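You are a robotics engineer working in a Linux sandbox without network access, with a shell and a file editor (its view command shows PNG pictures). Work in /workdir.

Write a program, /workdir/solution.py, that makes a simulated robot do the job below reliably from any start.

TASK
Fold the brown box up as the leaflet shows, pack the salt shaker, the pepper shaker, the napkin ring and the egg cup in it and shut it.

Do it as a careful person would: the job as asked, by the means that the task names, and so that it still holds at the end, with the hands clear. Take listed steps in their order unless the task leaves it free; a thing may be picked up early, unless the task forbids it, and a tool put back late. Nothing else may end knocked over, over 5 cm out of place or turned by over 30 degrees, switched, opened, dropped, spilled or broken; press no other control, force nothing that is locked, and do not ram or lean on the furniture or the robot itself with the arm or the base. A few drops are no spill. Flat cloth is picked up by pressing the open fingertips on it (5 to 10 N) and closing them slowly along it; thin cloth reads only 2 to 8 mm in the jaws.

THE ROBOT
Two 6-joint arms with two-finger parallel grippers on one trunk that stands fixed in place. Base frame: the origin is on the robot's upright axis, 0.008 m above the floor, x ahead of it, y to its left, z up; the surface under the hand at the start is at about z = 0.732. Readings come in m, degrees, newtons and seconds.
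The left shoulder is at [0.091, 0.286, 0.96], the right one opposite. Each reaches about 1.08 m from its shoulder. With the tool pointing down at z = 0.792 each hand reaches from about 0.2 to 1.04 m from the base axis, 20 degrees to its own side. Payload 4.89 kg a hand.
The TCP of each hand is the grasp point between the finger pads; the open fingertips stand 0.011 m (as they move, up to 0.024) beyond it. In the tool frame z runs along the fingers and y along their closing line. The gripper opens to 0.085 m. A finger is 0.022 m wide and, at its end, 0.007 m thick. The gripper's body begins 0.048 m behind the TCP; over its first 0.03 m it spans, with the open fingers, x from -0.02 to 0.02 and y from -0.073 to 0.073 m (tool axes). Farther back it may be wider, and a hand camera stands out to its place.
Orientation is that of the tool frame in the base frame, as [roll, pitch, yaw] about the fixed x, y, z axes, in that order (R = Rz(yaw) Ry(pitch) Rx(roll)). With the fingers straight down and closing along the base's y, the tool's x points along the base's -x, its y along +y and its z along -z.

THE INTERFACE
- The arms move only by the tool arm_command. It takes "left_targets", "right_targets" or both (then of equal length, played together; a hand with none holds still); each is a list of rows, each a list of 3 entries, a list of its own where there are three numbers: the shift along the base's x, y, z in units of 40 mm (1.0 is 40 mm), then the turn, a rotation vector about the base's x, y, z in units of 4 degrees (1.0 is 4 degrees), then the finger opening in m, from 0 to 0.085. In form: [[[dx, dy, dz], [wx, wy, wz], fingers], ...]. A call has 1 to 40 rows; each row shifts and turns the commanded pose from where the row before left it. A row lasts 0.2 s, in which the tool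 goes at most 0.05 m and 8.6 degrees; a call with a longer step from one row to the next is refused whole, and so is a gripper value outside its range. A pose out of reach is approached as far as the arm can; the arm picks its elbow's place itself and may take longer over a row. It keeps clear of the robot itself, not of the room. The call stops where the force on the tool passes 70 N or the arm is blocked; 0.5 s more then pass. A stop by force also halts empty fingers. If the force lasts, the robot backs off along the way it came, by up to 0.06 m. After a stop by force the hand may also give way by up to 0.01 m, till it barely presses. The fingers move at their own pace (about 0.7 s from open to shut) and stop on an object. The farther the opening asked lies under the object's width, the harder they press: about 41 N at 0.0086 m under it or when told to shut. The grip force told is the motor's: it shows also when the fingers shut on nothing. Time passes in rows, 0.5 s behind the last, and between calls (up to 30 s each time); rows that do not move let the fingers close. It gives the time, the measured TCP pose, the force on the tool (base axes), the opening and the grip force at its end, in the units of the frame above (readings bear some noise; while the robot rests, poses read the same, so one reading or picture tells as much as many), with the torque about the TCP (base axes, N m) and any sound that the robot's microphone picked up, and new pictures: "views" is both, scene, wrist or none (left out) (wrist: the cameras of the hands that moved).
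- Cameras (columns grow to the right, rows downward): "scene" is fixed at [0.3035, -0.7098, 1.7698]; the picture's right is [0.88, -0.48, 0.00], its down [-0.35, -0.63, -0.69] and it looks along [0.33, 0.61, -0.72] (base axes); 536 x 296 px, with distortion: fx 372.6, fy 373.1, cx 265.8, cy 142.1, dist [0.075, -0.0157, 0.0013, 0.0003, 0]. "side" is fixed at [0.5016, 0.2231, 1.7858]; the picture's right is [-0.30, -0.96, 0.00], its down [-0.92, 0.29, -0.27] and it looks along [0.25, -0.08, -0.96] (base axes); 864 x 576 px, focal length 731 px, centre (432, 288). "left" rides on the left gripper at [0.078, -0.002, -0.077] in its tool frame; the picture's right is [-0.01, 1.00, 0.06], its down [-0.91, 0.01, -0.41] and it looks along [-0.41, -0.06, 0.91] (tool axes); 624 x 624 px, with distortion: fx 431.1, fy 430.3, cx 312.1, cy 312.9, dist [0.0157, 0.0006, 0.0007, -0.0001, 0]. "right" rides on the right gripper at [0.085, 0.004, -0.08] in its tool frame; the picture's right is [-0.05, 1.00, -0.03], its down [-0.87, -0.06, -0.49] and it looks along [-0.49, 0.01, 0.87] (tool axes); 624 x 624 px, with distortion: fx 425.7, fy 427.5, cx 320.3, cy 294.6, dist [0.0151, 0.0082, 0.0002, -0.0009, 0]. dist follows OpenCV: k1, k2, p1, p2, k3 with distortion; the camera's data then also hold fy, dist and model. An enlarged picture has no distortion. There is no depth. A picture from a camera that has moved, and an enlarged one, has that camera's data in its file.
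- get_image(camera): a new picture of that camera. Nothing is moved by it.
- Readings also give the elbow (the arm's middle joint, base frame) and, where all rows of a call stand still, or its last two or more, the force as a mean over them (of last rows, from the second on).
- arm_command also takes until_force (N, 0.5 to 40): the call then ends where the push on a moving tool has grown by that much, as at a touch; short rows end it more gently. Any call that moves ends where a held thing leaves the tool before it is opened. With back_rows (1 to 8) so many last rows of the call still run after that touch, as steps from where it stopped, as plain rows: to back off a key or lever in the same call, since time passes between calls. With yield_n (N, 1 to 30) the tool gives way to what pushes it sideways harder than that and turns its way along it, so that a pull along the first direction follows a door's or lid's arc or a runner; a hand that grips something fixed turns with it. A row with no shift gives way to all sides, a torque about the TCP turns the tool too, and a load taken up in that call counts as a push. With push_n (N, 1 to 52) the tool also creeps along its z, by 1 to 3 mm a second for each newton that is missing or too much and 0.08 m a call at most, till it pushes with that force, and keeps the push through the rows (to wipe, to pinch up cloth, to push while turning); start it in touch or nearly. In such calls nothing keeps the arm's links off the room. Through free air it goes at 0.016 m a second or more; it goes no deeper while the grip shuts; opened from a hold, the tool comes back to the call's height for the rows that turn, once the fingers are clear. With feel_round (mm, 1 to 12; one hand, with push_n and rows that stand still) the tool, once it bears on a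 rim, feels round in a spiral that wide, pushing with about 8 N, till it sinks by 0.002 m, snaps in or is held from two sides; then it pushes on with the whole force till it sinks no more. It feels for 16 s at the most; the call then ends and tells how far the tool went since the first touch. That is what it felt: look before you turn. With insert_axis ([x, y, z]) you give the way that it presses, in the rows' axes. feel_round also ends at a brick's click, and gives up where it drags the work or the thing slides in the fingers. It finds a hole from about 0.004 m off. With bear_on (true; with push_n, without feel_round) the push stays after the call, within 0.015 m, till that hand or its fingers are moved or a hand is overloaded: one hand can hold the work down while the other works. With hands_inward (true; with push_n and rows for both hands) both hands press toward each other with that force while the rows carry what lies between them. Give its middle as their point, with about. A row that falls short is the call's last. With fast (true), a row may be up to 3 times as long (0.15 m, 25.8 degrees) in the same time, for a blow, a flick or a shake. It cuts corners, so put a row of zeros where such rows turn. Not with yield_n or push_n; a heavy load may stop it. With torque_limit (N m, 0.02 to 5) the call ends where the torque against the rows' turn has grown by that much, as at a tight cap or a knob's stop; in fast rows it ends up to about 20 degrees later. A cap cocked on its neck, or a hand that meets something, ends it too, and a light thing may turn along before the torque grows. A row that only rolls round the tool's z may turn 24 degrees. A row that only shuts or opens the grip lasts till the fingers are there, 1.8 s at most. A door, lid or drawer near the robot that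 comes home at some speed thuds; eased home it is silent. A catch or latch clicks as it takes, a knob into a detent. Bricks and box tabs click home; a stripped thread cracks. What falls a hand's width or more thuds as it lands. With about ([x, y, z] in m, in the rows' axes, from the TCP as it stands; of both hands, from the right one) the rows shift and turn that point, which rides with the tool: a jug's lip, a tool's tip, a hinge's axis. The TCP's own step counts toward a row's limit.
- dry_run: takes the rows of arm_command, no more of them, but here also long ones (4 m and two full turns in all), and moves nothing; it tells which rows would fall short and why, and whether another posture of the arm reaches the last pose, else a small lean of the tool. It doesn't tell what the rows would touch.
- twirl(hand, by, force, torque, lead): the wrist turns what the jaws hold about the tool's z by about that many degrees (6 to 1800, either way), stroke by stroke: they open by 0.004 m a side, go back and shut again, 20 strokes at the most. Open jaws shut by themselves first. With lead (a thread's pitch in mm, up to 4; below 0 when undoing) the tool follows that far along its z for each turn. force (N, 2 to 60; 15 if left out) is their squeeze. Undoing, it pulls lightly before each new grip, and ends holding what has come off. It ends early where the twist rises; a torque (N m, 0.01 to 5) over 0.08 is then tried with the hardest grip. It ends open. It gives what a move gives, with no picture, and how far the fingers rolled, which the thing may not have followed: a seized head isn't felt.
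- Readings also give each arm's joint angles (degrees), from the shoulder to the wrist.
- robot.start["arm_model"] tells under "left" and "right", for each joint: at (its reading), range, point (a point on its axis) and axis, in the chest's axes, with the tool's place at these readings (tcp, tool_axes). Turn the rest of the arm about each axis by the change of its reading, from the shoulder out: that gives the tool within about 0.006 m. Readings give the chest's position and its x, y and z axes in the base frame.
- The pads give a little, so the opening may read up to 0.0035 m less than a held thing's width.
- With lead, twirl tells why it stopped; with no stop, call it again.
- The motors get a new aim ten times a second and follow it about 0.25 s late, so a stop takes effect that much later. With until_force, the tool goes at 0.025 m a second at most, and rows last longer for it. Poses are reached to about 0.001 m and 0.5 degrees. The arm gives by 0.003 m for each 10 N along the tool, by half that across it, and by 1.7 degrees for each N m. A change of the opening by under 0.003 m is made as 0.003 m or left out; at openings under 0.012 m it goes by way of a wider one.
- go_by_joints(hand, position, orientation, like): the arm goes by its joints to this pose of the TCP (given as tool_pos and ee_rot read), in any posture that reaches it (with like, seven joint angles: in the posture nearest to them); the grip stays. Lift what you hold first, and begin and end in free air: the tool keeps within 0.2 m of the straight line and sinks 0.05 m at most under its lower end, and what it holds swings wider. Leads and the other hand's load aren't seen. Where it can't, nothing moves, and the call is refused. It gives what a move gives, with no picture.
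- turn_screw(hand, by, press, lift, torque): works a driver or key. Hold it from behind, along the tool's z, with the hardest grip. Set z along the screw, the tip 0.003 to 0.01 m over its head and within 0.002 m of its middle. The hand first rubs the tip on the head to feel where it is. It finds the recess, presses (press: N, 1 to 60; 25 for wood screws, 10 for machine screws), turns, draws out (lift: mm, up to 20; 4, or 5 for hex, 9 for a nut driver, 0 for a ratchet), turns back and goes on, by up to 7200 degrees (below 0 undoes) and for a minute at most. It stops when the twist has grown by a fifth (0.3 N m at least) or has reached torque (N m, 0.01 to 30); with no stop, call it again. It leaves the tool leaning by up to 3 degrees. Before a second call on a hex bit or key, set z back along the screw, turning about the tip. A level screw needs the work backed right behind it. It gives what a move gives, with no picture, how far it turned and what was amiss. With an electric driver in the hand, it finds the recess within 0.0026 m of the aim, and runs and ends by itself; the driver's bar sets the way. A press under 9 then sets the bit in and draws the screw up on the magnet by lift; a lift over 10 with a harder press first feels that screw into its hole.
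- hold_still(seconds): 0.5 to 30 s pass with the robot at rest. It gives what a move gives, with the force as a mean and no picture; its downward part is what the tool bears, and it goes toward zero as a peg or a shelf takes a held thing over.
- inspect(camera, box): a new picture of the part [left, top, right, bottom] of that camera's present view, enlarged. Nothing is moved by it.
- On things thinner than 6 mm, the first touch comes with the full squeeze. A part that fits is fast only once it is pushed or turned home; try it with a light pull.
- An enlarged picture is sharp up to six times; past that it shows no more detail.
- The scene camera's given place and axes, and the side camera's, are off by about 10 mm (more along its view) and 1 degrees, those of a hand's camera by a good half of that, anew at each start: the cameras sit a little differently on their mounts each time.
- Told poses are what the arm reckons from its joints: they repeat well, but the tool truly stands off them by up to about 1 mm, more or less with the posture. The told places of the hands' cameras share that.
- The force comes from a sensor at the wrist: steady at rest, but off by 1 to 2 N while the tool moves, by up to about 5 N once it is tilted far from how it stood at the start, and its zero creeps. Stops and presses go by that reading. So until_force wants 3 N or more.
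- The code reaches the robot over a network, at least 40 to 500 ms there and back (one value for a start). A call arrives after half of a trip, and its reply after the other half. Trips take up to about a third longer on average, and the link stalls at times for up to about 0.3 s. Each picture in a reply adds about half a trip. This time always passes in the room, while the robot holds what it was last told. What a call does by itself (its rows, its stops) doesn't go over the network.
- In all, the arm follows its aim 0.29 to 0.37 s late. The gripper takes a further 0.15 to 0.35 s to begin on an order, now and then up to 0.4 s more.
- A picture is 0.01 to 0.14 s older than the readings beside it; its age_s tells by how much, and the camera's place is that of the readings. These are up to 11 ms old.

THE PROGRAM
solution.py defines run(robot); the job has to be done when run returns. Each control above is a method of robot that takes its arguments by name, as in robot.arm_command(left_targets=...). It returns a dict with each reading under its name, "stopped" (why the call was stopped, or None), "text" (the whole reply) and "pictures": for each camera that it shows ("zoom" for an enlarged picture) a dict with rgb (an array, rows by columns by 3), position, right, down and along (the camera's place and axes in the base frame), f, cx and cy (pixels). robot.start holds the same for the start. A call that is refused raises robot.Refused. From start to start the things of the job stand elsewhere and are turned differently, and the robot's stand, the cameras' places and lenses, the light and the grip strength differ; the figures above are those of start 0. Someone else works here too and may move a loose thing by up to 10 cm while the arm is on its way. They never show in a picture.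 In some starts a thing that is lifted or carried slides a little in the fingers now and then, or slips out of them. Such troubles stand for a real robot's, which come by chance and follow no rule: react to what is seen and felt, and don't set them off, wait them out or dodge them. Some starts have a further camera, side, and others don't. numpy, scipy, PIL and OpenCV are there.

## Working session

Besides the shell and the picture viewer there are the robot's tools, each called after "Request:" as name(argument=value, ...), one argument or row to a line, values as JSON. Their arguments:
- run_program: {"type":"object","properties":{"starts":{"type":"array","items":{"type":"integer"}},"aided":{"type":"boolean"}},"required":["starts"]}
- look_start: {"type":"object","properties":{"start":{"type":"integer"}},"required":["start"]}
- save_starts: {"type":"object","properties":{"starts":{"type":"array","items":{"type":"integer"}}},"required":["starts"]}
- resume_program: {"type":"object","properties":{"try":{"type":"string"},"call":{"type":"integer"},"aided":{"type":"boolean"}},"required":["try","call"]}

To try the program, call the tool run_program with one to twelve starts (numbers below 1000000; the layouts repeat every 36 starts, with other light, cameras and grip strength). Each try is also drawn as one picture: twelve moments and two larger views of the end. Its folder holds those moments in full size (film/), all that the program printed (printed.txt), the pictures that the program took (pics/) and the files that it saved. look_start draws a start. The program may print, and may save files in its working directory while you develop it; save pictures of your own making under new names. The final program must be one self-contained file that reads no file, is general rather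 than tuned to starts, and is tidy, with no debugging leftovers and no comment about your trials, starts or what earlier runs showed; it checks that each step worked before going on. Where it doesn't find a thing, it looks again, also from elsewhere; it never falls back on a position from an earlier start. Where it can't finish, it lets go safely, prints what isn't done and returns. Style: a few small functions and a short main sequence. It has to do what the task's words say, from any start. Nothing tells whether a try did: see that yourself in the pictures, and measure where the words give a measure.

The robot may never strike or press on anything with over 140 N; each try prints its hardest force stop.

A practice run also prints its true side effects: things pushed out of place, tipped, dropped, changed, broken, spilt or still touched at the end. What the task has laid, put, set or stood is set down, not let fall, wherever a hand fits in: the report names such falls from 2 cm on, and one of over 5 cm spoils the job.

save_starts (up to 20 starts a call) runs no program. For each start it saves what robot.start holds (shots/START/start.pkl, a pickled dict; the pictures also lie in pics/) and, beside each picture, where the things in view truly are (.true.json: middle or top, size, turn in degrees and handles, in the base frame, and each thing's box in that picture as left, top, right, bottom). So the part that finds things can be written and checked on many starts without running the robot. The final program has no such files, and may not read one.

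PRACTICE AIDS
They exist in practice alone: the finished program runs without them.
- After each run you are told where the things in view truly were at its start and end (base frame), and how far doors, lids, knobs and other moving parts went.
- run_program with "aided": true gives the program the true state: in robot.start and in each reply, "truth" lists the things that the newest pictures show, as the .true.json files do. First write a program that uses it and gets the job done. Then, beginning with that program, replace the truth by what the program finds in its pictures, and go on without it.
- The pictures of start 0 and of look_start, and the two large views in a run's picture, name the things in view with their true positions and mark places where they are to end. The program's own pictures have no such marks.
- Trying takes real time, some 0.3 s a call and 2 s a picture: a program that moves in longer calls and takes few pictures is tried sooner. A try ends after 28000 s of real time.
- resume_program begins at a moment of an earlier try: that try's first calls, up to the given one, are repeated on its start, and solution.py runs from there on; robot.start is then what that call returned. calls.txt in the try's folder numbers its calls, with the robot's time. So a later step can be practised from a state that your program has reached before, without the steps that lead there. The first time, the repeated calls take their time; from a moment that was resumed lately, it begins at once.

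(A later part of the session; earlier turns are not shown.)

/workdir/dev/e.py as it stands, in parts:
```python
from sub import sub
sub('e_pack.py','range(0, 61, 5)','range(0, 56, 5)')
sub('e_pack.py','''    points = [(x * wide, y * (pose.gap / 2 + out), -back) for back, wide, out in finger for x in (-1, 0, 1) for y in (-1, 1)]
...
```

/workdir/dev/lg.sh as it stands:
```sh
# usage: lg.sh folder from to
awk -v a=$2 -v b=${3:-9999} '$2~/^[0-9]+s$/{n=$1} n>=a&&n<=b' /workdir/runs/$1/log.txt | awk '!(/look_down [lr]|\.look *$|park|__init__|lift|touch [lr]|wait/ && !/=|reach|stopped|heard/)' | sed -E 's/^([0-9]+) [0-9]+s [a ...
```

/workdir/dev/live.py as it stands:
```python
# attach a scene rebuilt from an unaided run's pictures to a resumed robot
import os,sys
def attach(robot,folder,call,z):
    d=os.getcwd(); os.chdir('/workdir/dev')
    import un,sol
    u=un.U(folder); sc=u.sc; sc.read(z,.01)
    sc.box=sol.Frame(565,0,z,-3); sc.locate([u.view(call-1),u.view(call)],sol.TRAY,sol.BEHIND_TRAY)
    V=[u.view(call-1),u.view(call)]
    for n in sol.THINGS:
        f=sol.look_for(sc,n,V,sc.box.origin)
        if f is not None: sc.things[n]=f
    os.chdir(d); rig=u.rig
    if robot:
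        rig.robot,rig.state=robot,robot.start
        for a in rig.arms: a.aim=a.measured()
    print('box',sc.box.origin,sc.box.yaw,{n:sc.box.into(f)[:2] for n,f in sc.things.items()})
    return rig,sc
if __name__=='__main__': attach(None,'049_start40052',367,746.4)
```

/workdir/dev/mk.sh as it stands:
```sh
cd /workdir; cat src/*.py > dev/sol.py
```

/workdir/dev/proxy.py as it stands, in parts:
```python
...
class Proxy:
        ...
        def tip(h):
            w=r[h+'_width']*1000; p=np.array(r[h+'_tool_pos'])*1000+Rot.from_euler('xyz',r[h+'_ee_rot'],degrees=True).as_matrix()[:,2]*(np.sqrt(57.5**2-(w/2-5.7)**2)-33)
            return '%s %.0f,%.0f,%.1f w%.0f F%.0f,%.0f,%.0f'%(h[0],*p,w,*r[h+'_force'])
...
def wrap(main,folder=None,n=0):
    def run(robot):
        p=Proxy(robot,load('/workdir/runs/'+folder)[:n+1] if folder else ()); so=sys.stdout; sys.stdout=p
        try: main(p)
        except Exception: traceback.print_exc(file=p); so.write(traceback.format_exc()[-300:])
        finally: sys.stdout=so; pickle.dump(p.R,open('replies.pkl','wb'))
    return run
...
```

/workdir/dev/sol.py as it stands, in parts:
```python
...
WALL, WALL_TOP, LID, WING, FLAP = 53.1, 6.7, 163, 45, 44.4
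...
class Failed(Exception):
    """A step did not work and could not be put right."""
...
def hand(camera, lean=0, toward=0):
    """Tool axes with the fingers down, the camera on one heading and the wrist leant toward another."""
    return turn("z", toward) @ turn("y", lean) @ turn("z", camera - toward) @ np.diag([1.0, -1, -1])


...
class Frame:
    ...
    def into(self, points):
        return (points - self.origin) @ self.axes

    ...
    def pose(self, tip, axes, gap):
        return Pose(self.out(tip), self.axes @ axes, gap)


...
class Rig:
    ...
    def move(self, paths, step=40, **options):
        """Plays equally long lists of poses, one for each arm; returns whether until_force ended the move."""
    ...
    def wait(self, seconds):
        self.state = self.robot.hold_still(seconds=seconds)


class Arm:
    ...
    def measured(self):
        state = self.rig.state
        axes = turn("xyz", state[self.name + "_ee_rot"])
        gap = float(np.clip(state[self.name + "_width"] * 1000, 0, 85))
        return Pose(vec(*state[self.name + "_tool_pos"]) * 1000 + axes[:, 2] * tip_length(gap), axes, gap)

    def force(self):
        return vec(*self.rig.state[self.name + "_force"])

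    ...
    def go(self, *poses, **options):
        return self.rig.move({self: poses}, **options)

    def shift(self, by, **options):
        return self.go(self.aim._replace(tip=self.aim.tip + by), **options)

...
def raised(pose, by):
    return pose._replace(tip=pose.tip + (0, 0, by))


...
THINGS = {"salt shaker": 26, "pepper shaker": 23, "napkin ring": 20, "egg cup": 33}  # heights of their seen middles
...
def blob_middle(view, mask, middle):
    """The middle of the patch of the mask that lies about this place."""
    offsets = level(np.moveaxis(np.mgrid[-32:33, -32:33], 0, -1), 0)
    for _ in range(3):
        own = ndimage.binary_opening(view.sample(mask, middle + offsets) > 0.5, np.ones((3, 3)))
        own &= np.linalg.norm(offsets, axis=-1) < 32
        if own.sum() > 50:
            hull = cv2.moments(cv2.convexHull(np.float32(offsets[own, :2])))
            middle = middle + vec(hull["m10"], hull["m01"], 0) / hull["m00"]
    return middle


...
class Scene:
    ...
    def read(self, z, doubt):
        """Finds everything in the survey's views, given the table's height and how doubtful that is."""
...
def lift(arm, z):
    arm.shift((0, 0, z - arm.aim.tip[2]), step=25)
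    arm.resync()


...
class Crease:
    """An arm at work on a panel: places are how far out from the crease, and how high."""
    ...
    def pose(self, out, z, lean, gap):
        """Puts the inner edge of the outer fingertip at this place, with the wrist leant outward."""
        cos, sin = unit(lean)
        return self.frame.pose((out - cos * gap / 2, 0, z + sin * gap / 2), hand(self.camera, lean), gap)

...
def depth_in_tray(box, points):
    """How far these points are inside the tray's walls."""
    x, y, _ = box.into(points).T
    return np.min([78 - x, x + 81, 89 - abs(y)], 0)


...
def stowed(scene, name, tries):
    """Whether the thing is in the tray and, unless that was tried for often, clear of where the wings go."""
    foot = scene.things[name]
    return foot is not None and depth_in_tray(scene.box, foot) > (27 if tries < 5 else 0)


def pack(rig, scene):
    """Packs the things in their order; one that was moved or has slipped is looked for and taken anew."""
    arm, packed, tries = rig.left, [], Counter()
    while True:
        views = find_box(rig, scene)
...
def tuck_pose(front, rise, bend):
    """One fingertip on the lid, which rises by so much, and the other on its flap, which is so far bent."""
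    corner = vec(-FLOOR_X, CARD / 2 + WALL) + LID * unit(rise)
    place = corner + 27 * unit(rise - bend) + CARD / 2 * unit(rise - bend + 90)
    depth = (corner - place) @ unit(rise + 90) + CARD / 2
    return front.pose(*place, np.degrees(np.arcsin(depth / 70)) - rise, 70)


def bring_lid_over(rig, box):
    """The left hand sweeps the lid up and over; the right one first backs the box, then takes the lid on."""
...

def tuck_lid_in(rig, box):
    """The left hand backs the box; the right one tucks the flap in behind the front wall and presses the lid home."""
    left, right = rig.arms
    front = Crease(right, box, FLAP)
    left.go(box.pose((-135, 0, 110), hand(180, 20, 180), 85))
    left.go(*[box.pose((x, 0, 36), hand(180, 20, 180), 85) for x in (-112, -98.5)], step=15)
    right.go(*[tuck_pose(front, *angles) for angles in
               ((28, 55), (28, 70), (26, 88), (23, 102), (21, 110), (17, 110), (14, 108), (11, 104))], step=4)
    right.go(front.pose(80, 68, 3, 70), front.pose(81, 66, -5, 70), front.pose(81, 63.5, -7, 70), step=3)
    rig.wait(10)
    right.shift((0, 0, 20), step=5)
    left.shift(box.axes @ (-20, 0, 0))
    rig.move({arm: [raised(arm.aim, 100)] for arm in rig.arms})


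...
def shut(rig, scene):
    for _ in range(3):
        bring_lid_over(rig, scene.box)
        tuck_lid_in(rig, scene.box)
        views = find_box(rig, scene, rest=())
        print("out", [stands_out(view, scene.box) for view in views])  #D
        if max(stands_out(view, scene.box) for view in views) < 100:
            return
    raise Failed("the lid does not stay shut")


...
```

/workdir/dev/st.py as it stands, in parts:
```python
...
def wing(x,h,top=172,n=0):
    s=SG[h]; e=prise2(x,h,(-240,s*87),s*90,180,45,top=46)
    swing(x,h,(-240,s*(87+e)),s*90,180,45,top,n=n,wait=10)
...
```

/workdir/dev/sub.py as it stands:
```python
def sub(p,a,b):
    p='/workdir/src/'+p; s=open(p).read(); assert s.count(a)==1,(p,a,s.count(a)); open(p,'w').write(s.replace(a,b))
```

```bash
cd /workdir
cat > solution.py <<'E'
import sys; sys.path.insert(0,'/workdir/dev')
import sol,live
from sol import *
from proxy import wrap
def main(robot):
    rig,scene=live.attach(robot,'049_start40052',367,746.4)
    box=scene.box; left, right = rig.arms
    front = Crease(right, box, FLAP)
    left.aim=left.aim._replace(gap=0); right.aim=right.aim._replace(gap=70)
    left.go(box.pose((-135, 0, 110), hand(180, 20, 180), 85))
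    left.go(*[box.pose((x, 0, 36), hand(180, 20, 180), 85) for x in (-112, -98.5)], step=15)
    path=[tuck_pose(front, *angles) for angles in ((28, 55), (28, 70), (26, 88), (23, 102), (21, 110), (17, 110), (14, 108), (11, 104))]
    path+=[front.pose(80, 68, 3, 70), front.pose(81, 66, -5, 70), front.pose(81, 63.5, -7, 70)]
    for p in path:
        right.go(p,step=4); print(box.into(right.measured().tip)-box.into(p.tip),box.into(p.tip),left.force(),right.force())
    robot.get_image(camera='scene')
    for p in path[::-1]:
        right.go(p,step=4)
    right.go(front.pose(98, 115, 0, 70), front.pose(98, 150, 0, 70),step=8)
    right.go(front.pose(120, 190, 0, 70),step=8)
    left.shift(box.axes @ (-20, 0, 0))
    robot.get_image(camera='scene')
run=wrap(main)
E
```

```text
(no output)
```

Request:
resume_program(
  try="049_start40052",
  call=376,
  aided=true,
)

```text
start 40052: the program ran to its end; ended at 798 s after 30 calls; force stops 0; side effects: none; picture: runs/054_start40052/film.png
truly, at the start (base frame, m): brown box middle [0.629, 0.131, 0.748], turned 138.0 degrees; salt shaker middle [0.827, 0.282, 0.767], turned 37.0 degrees; brown box inside top [0.628, 0.13, 0.75], turned 138.0 degrees; pepper shaker middle [0.688, 0.423, 0.767], turned -17.0 degrees; napkin ring middle [0.924, 0.38, 0.76], turned -115.0 degrees; egg cup middle [0.919, 0.297, 0.767], turned -86.0 degrees; brown box left lid wing middle [0.558, -0.108, 0.748], turned to 0.0 degrees (shut 90.0, open 0.0); brown box lid middle [0.48, -0.033, 0.748], turned to 0.0 degrees (shut 90.0, open 0.0); brown box left back ear middle [0.641, -0.031, 0.748], turned to 0.0 degrees (shut 90.0, open 0.0); brown box back wall middle [0.553, 0.047, 0.748], turned to -0.0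 degrees (shut 90.0, open 0.0); brown box lid flap middle [0.411, -0.11, 0.748], turned to 0.0 degrees (shut 90.0, open 0.0); brown box right lid wing middle [0.398, 0.036, 0.748], turned to 0.0 degrees (shut 90.0, open 0.0); brown box left side middle [0.716, 0.052, 0.748], turned to 0.0 degrees (shut 90.0, open 0.0); brown box right back ear middle [0.466, 0.127, 0.748], turned to 0.0 degrees (shut 90.0, open 0.0); brown box right side middle [0.541, 0.21, 0.748], turned to 0.0 degrees (shut 90.0, open 0.0); brown box right front ear middle [0.616, 0.294, 0.748], turned to -0.0 degrees (shut 90.0, open 0.0)
truly, at the end (base frame, m): brown box middle [0.586, 0.008, 0.748], turned 86.0 degrees; salt shaker middle [0.602, -0.031, 0.77], turned 77.0 degrees; brown box inside top [0.584, 0.008, 0.75], turned 86.0 degrees; pepper shaker middle [0.545, 0.044, 0.77], turned 23.0 degrees; napkin ring middle [0.581, 0.072, 0.763], turned 159.0 degrees; egg cup middle [0.542, -0.027, 0.77], turned -121.0 degrees; brown box back wall middle [0.483, 0.014, 0.768], turned to 49.6 degrees (shut 90.0, open 0.0); brown box lid middle [0.468, 0.015, 0.87], turned to 42.5 degrees (shut 90.0, open 0.0); brown box left back ear middle [0.497, -0.05, 0.775], turned to 86.4 degrees (shut 90.0, open 0.0); brown box right back ear middle [0.506, 0.075, 0.775], turned to 87.0 degrees (shut 90.0, open 0.0); brown box left lid wing middle [0.484, -0.07, 0.873], turned to 97.0 degrees (shut 90.0, open 0.0); brown box right lid wing middle [0.495, 0.099, 0.873], turned to 95.1 degrees (shut 90.0, open 0.0); brown box wall top middle [0.67, 0.002, 0.802], turned to 78.6 degrees (shut 90.0, open 0.0); brown box lid flap middle [0.492, 0.014, 0.959], turned to 68.9 degrees (shut 90.0, open 0.0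); brown box left side middle [0.58, -0.084, 0.775], turned to 88.7 degrees (shut 90.0, open 0.0); brown box right side middle [0.592, 0.099, 0.775], turned to 89.7 degrees (shut 90.0, open 0.0)
truly, parts that move: brown box left lid wing turns from 90 (shut) to 0 (open) degrees: 0 at the start, 0 to 97.5 on the way, 97 at the end; brown box lid turns from 90 (shut) to 0 (open) degrees: 0 at the start, 0 to 75 on the way, 42.5 at the end; brown box left back ear turns from 90 (shut) to 0 (open) degrees: 0 at the start, 0 to 86.4 on the way, 86.4 at the end; brown box back wall turns from 90 (shut) to 0 (open) degrees: -0 at the start, -0 to 90.5 on the way, 49.6 at the end; brown box lid flap turns from 90 (shut) to 0 (open) degrees: 0 at the start, 0 to 120.5 on the way, 68.9 at the end; brown box right lid wing turns from 90 (shut) to 0 (open) degrees: 0 at the start, 0 to 97.2 on the way, 95.1 at the end; brown box left side turns from 90 (shut) to 0 (open) degrees: 0 at the start, 0 to 88.7 on the way, 88.7 at the end; brown box right back ear turns from 90 (shut) to 0 (open) degrees: 0 at the start, 0 to 87 on the way, 87 at the end
```

```bash
cd /workdir; cat runs/054_start40052/log.txt | cut -c1-210; ls runs/054_start40052/pics
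```

```text
0 757s  brown=573,8,748,87,0 napkin=566,73,763,160,0 lf=58 wt=79 l=61 iw=100 bw=90 fw=90 llw=98 rlw=96 lfe=90 ls=89 rs=90 box=1017,35,879,-93,0 
box [569.3   9.3 746.4] -3.249618792749992 {'salt shaker': array([ 21.7, -39.4]), 'pepper shaker': array([-38.5,  32.1]), 'napkin ring': array([18.3, 29.8]), 'egg cup': array([-40.1, -35.6])}
1 764s  l 434,17,856.4 w85 F0,0,1 
2 766s  l 471,15,782.7 w85 F-0,0,1 
3 768s  r 617,6,862.0 w70 F0,-0,1 bw=88 
[ 0.1 -0.2  0.6] [ 47.5  -0.  114.9] [-0.4  0.1  1.2] [ 0.4 -0.5  0.9]
4 769s  r 613,7,857.2 w70 F0,-0,0 bw=86 lf=68 l=66 
[ 0.1 -0.1  0. ] [ 43.6   0.  110.8] [0.  0.3 1.4] [ 0.4 -0.5  0.5]
5 770s  r 608,7,848.8 w70 F2,-1,1 brown=571,8,748,87,0 napkin=564,73,763,160,0 lf=80 l=68 
[0.2 0.2 0.5] [ 39.    0.  101.9] [-1.4  0.1  0.7] [ 1.6 -1.1  0.8]
6 771s  r 604,7,839.6 w71 F3,-1,2 lf=94 l=71 
[-0.2 -0.2  0.5] [35.2  0.  92.7] [-2.6  0.6  0.8] [ 3.3 -1.4  1.6]
7 772s  r 603,7,835.8 w72 F4,-1,3 lf=98 l=73 
[ 1.1 -0.1  2. ] [32.7 -0.  87.5] [-3.   1.   0.8] [ 3.8 -1.2  3.1]
8 774s  r 604,7,828.7 w72 F2,-1,5 l=75 
[ 0.3 -0.2  3.3] [34.7  0.  79.1] [-3.   1.2  1.4] [ 1.5 -0.9  5.4]
9 775s  r 605,7,825.8 w73 F-3,-3,11 
[-0.5 -0.   6.6] [36.7 -0.  72.8] [-1.4  0.   1.4] [-2.8 -2.8 10.9]
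10 776s  r 607,7,822.8 w75 F-8,-3,19 
[-1.8 -0.2  9.9] [39.5  0.  66.5] [-0.2  0.1  1.1] [-7.7 -2.6 18.6]
11 777s  r 611,8,828.4 w76 F-8,-2,23 brown=573,9,748,87,0 napkin=566,73,763,160,1 bw=88 lf=90 l=73 
[-2.9  0.6 12.2] [45.  -0.  69.8] [-0.1  0.1  0.7] [-7.8 -2.  23.1]
12 778s  r 612,8,826.5 w84 F-10,-0,25 brown=582,9,748,87,0 napkin=576,74,763,160,1 lf=106 
[-3.7  1.3 17.2] [46.1  0.  62.9] [-0.2  0.4  1.2] [-9.7 -0.4 25.1]
13 779s  r 612,8,826.0 w84 F-6,-0,33 
[-3.5  1.3 20.3] [46.3  0.  59.2] [-0.3  0.4  1.2] [-6.2 -0.3 33. ]
14 0s  
15 780s  r 612,8,826.0 w84 F-5,0,33 bw=90 l=71 
16 781s  r 613,8,826.2 w84 F-5,-2,27 
17 783s  r 613,8,825.8 w76 F-4,1,16 lf=113 
18 784s  r 609,8,820.3 w75 F-2,1,13 lf=120 
19 785s  r 606,8,822.6 w74 F1,1,4 bw=86 l=74 
20 786s  r 604,8,828.7 w74 F2,1,4 
21 787s  r 602,8,836.3 w73 F1,-1,3 napkin=576,72,763,160,0 lf=118 l=70 
22 788s  r 604,8,840.2 w71 F1,-0,2 brown=578,9,748,87,0 napkin=572,73,763,160,0 lf=107 
23 789s  r 605,8,842.2 w70 F0,-0,0 brown=574,9,748,87,0 napkin=569,73,763,160,0 lf=98 stopped in row 1 (right hand): the held thing left the tool; the commanded pose is now the measured one 
24 790s  r 608,8,848.5 w70 F0,-1,-0 lf=86 l=68 
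25 792s  r 613,7,857.3 w70 F0,-1,1 lf=69 l=66 
26 793s  r 617,6,861.5 w70 F0,-0,-0 
27 795s  r 632,6,896.6 w70 F-0,-0,-1 bw=82 l=59 
28 797s  r 654,4,936.7 w69 F-0,-1,-1 brown=586,8,748,86,0 napkin=581,72,763,159,0 bw=66 l=45 
29 798s  l 451,16,782.7 w85 F-0,0,1 bw=50 l=42 
30 0s  salt=602,-31,770,77,0 pepper=545,44,770,23,0 egg=542,-27,770,-121,0 lbe=86 
444_scene.json
444_scene.png
460_scene.json
460_scene.png
```

```bash
cd /workdir && python - <<'E'
import glob,re,numpy as np
F=[];P=[]
for f in sorted(glob.glob('runs/04[2346]*/log.txt')):
    L=open(f).read().split('\n')
    t=[re.search(r' F(\S+)',l)[1] for l in L if 'shut.tuck_lid_in r' in l][:2]
    if t: F.append(f[5:-8].replace('_start',':')+' '+' '.join(t).replace('-0','0'))
    p=[l for l in L if l.startswith('packed')]
    if p: P+=[(f[5:-8],*map(float,m.split(','))) for m in re.findall(r'array\(\[(.*?)\]',p[-1])]
print(' | '.join(F))
print(len(P),[p for p in P if p[1]>32 or p[1]<-50 or abs(p[2])>47])
E
cd dev && python - <<'E'
from sub import sub
sub('e_pack.py','''    """Whether the thing is in the tray and, unless that was tried for often, clear of where the wings go."""
    foot = scene.things[name]
    return foot is not None and depth_in_tray(scene.box, foot) > (27 if tries < 5 else 0)


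def pack(rig, scene):
    """Packs the things in their order; one that was moved or has slipped is looked for and taken anew."""
    arm, packed, tries = rig.left, [], Counter()
''','''    """Whether the thing is in the tray and, unless that was tried for often, clear of where wings and flap go."""
    foot = scene.things[name]
    if foot is None or depth_in_tray(scene.box, foot) < 0:
        return False
    x, y, _ = scene.box.into(foot)
    return tries >= 5 or (-62 < x < 44 and abs(y) < 56)


def pack(rig, scene, packed=()):
    """Packs the things in their order; one that was moved or has slipped is looked for and taken anew."""
    arm, tries = rig.left, Counter()
''')
sub('e_pack.py','''def tuck_lid_in(rig, box):
    """The left hand backs the box; the right one tucks the flap in behind the front wall and presses the lid home."""
    left, right = rig.arms
    front = Crease(right, box, FLAP)
''','''def tuck_lid_in(rig, box, limit):
    """The left hand backs the box; the right one tucks the flap in behind the front wall and presses the lid
    home. A lid that takes more force than the limit is let up again."""
    left, right = rig.arms
    front = Crease(right, box, FLAP)
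    tuck = [tuck_pose(front, *angles) for angles in
            ((28, 55), (28, 70), (26, 88), (23, 102), (21, 110), (17, 110), (14, 108), (11, 104))]
    press = [front.pose(80, 68, 3, 70), front.pose(81, 66, -5, 70), front.pose(81, 63.5, -7, 70)]
''')
sub('e_pack.py','''    right.go(*[tuck_pose(front, *angles) for angles in
               ((28, 55), (28, 70), (26, 88), (23, 102), (21, 110), (17, 110), (14, 108), (11, 104))], step=4)
    right.go(front.pose(80, 68, 3, 70), front.pose(81, 66, -5, 70), front.pose(81, 63.5, -7, 70), step=3)
    rig.wait(10)
    right.shift((0, 0, 20), step=5)
    left.shift(box.axes @ (-20, 0, 0))
    rig.move({arm: [raised(arm.aim, 100)] for arm in rig.arms})
''','''    if right.go(*tuck, step=4, until_force=limit) or right.go(*press, step=3, until_force=limit):
        left.go(*[box.pose((-240, 0, z), hand(180, 20, 180), 85) for z in (100, 260)])
        right.go(*[pose for pose in tuck[::-1] if pose.tip[2] > right.aim.tip[2]], front.pose(120, 190, 0, 70), step=8)
        return
    rig.wait(10)
    right.shift((0, 0, 20), step=5)
    left.shift(box.axes @ (-20, 0, 0))
    rig.move({arm: [raised(arm.aim, 100)] for arm in rig.arms})


def open_lid(rig, box):
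    """Lays the lid, which has sprung up, back again and holds it till its creases have set."""
    rig.move({arm: [box.pose((0, y, 260), hand(180), 0)] for arm, y in zip(rig.arms, (0, -330))})
    rig.left.go(*[box.pose((x, 0, z), hand(180), 0) for x, z in ((0, 170), (-130, 160), (-200, 105), (-240, 25))],
                step=12)
    rig.wait(10)
    lift(rig.left, box.origin[2] + 260)
''')
sub('e_pack.py','''    for _ in range(3):
        bring_lid_over(rig, scene.box)
        tuck_lid_in(rig, scene.box)
''','''    """Shuts the lid; where it stays open, lays it back and clears away what has come into its way."""
    for limit in (15, 25, 40):
        bring_lid_over(rig, scene.box)
        tuck_lid_in(rig, scene.box, limit)
''')
sub('e_pack.py','''            return
    raise Failed("the lid does not stay shut")''','''            return
        open_lid(rig, scene.box)
        pack(rig, scene, packed=THINGS)
    raise Failed("the lid does not stay shut")''')
E
sh mk.sh; cd ..; cat > solution.py <<'E'
import sys; sys.path.insert(0,'/workdir/dev')
import sol,live
from proxy import wrap
def main(robot):
    rig,scene=live.attach(robot,'049_start40052',367,746.4)
    left, right = rig.arms
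    left.aim=left.aim._replace(gap=0); right.aim=right.aim._replace(gap=70)
    b=sol.bring_lid_over
    def first(*a): sol.bring_lid_over=b
    sol.bring_lid_over=first
    sol.shut(rig,scene)
run=wrap(main)
E
```

```text
046:11131 2,0,1 0,0,2 | 046:12144 2,0,0 1,2,2 | 046:184 1,-1,1 0,-1,3 | 046:190 2,0,1 0,1,2 | 046:193 3,0,0 -2,-1,2 | 046:210 4,0,0 0,-1,2 | 046:211 2,1,-1 0,1,2
148 [('042_start0', 32.9, -46.0)]
```

Request:
resume_program(
  try="049_start40052",
  call=376,
  aided=true,
)

```text
start 40052: the program ran to its end; ended at 824 s after 20 calls; force stops 1, the hardest at 74 N; side effects: order box lid is still touched; order box front is still touched; picture: runs/055_start40052/film.png
truly, at the start (base frame, m): brown box middle [0.629, 0.131, 0.748], turned 138.0 degrees; salt shaker middle [0.827, 0.282, 0.767], turned 37.0 degrees; brown box inside top [0.628, 0.13, 0.75], turned 138.0 degrees; pepper shaker middle [0.688, 0.423, 0.767], turned -17.0 degrees; napkin ring middle [0.924, 0.38, 0.76], turned -115.0 degrees; egg cup middle [0.919, 0.297, 0.767], turned -86.0 degrees; brown box left lid wing middle [0.558, -0.108, 0.748], turned to 0.0 degrees (shut 90.0, open 0.0); brown box lid middle [0.48, -0.033, 0.748], turned to 0.0 degrees (shut 90.0, open 0.0); brown box left back ear middle [0.641, -0.031, 0.748], turned to 0.0 degrees (shut 90.0, open 0.0); brown box back wall middle [0.553, 0.047, 0.748], turned to -0.0 degrees (shut 90.0, open 0.0); brown box lid flap middle [0.411, -0.11, 0.748], turned to 0.0 degrees (shut 90.0, open 0.0); brown box right lid wing middle [0.398, 0.036, 0.748], turned to 0.0 degrees (shut 90.0, open 0.0); brown box left side middle [0.716, 0.052, 0.748], turned to 0.0 degrees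 (shut 90.0, open 0.0); brown box right back ear middle [0.466, 0.127, 0.748], turned to 0.0 degrees (shut 90.0, open 0.0); brown box right side middle [0.541, 0.21, 0.748], turned to 0.0 degrees (shut 90.0, open 0.0); brown box right front ear middle [0.616, 0.294, 0.748], turned to -0.0 degrees (shut 90.0, open 0.0)
truly, at the end (base frame, m): brown box middle [0.572, 0.007, 0.748], turned 87.0 degrees; salt shaker middle [0.59, -0.031, 0.77], turned 77.0 degrees; brown box inside top [0.57, 0.007, 0.75], turned 87.0 degrees; pepper shaker middle [0.531, 0.043, 0.77], turned 23.0 degrees; napkin ring middle [0.565, 0.072, 0.763], turned 160.0 degrees; egg cup middle [0.529, -0.028, 0.77], turned -121.0 degrees; brown box wall top middle [0.655, 0.002, 0.802], turned to 78.3 degrees (shut 90.0, open 0.0); brown box front wall middle [0.658, 0.002, 0.775], turned to 90.4 degrees (shut 90.0, open 0.0); brown box inner wall middle [0.651, 0.002, 0.776], turned to 100.8 degrees (shut 90.0, open 0.0); brown box lid middle [0.503, 0.011, 0.864], turned to 60.9 degrees (shut 90.0, open 0.0); brown box lid flap middle [0.568, 0.007, 0.932], turned to 59.6 degrees (shut 90.0, open 0.0); brown box left front ear middle [0.652, -0.059, 0.774], turned to 89.9 degrees (shut 90.0, open 0.0); brown box left lid wing middle [0.517, -0.073, 0.856], turned to 100.7 degrees (shut 90.0, open 0.0); brown box right lid wing middle [0.527, 0.094, 0.856], turned to 98.5 degrees (shut 90.0, open 0.0); brown box right side middle [0.577, 0.098, 0.775], turned to 91.4 degrees (shut 90.0, open 0.0); brown box left side middle [0.567, -0.084, 0.775], turned to 91.4 degrees (shut 90.0, open 0.0)
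truly, parts that move: brown box left lid wing turns from 90 (shut) to 0 (open) degrees: 0 at the start, 0 to 100.7 on the way, 100.7 at the end; brown box lid turns from 90 (shut) to 0 (open) degrees: 0 at the start, 0 to 75 on the way, 60.9 at the end; brown box left back ear turns from 90 (shut) to 0 (open) degrees: 0 at the start, 0 to 86.4 on the way, 86.3 at the end; brown box back wall turns from 90 (shut) to 0 (open) degrees: -0 at the start, -0 to 90.5 on the way, 0 at the end; brown box lid flap turns from 90 (shut) to 0 (open) degrees: 0 at the start, 0 to 102.5 on the way, 59.6 at the end; brown box right lid wing turns from 90 (shut) to 0 (open) degrees: 0 at the start, 0 to 98.5 on the way, 98.5 at the end; brown box left side turns from 90 (shut) to 0 (open) degrees: 0 at the start, 0 to 91.4 on the way, 91.4 at the end; brown box right back ear turns from 90 (shut) to 0 (open) degrees: 0 at the start, 0 to 86.7 on the way, 84.8 at the end
^^^^^^^^^^^^^^^^^^^
  File "/workdir/dev/sol.py", line 166, in go
    return self.rig.move({self: poses}, **options)
           ~~~~~~~~~~~~~^^^^^^^^^^^^^^^^^^^^^^^^^^
  File "/workdir/dev/sol.py", line 115, in move
    raise Failed("a hand ran into something")
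sol.Failed: a hand ran into something
```

```bash
cd /workdir; sh dev/lg.sh 055_start40052 0 100
```

```text
0 757s  brown=573,8,748,87,0 napkin=566,73,763,160,0 lf=58 wt=79 l=61 iw=100 bw=90 fw=90 llw=98 rlw=96 lfe=90 ls=89 rs=90 box=1017,35,879,-93,0 
box [569.3   9.3 746.4] -3.249618792749992 {'salt shaker': array([ 21.7, -39.4]), 'pepper shaker': array([-38.5,  32.1]), 'napkin ring': array([18.3, 29.8]), 'egg cup': array([-40.1, -35.6])
1 tuck_lid_in l 434,17,856.5 w85 F0,0,2 
2 tuck_lid_in l 471,15,782.8 w85 F0,0,1 
3 tuck_lid_in r 605,8,825.3 w72 F2,-1,4 brown=571,8,748,87,0 napkin=564,73,764,160,1 bw=86 lf=102 l=75 touch
4 tuck_lid_in l 329,23,1006.9 w85 F0,0,1 
5 tuck_lid_in r 607,7,846.6 w70 F0,-1,-1 brown=565,8,748,87,0 napkin=558,73,763,160,0 lf=68 l=71 stopped in row 7 (right hand): the held thing left the tool; the commanded pose is now the me
6 tuck_lid_in r 654,4,936.5 w70 F-1,0,0 lf=60 l=41 bw=46 
8 look salt=583,-30,770,77,0 pepper=525,45,770,23,0 egg=523,-26,770,-121,0 rbe=87 lbe=86 
tray [564.7   9.6 746.4] -3.7646873212059284
out [np.float32(3867.4604), np.float32(4428.6763)]
10 open_lid l 565,9,1005.9 w0 F0,0,0 r 544,-320,1006.5 w0 F0,0,-1 
11 open_lid l 324,26,771.7 w0 F0,1,0 l=11 lf=58 bw=0 rbe=85 
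13 lift l 325,26,1006.7 w0 F0,0,0 l=16 
tray [564.7   9.5 746.4] -3.6690560903273353
packed [array([ 22.6, -39.2]), array([-41.6,  31.8]), array([-8. , 53.3]), array([-40.1, -35.9])]
17 bring_lid_over l 236,30,964.1 w0 F0,0,1 r 679,2,856.2 w0 F0,0,-1 
18 bring_lid_over r 664,3,779.8 w0 F1,0,-1 
19 bring_lid_over l 236,31,784.2 w0 F0,1,1 
20 bring_lid_over l 518,10,892.3 w0 F-3,1,5 brown=572,7,748,87,0 salt=590,-32,770,77,0 pepper=531,43,770,23,0 napkin=565,72,763,160,0 egg=529,-28,770,-121,0 l=61 lf=60 llw=101 rlw=98 ls=91 s
Traceback (most recent call last):
  File "/workdir/dev/proxy.py", line 38, in run
    try: main(p)
         ~~~~^^^
  File "solution.py", line 11, in main
    sol.shut(rig,scene)
    ~~~~~~~~^^^^^^^^^^^
  File "/workdir/dev/sol.py", line 1204, in shut
    bring_lid_over(rig, scene.box)
    ~~~~~~~~~~~~~~^^^^^^^^^^^^^^^^
  File "/workdir/dev/sol.py", line 1157, in bring_lid_over
    left.go(back.pose(205, 38, 22, 0), *[sweep_pose(back, angle) for angle in np.linspace(20, 132, 22)], step=20)
    ~~~~~~~^^^^^^^^^^^^^^^^^^^^^^^^^^^^^^^^^^^^^^^^^^^^^^^^^^^^^^^^^^^^^^^^^^^^^^^^^^^^^^^^^^^^^^^^^^^^^^^^^^^^^^
  File "/workdir/dev/sol.py", line 166, in go
    return self.rig.move({self: poses}, **options)
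           ~~~~~~~~~~~~~^^^^^^^^^^^^^^^^^^^^^^^^^^
  File "/workdir/dev/sol.py", line 115, in move
    raise Failed("a hand ran into something")
sol.Failed: a hand ran into something
```

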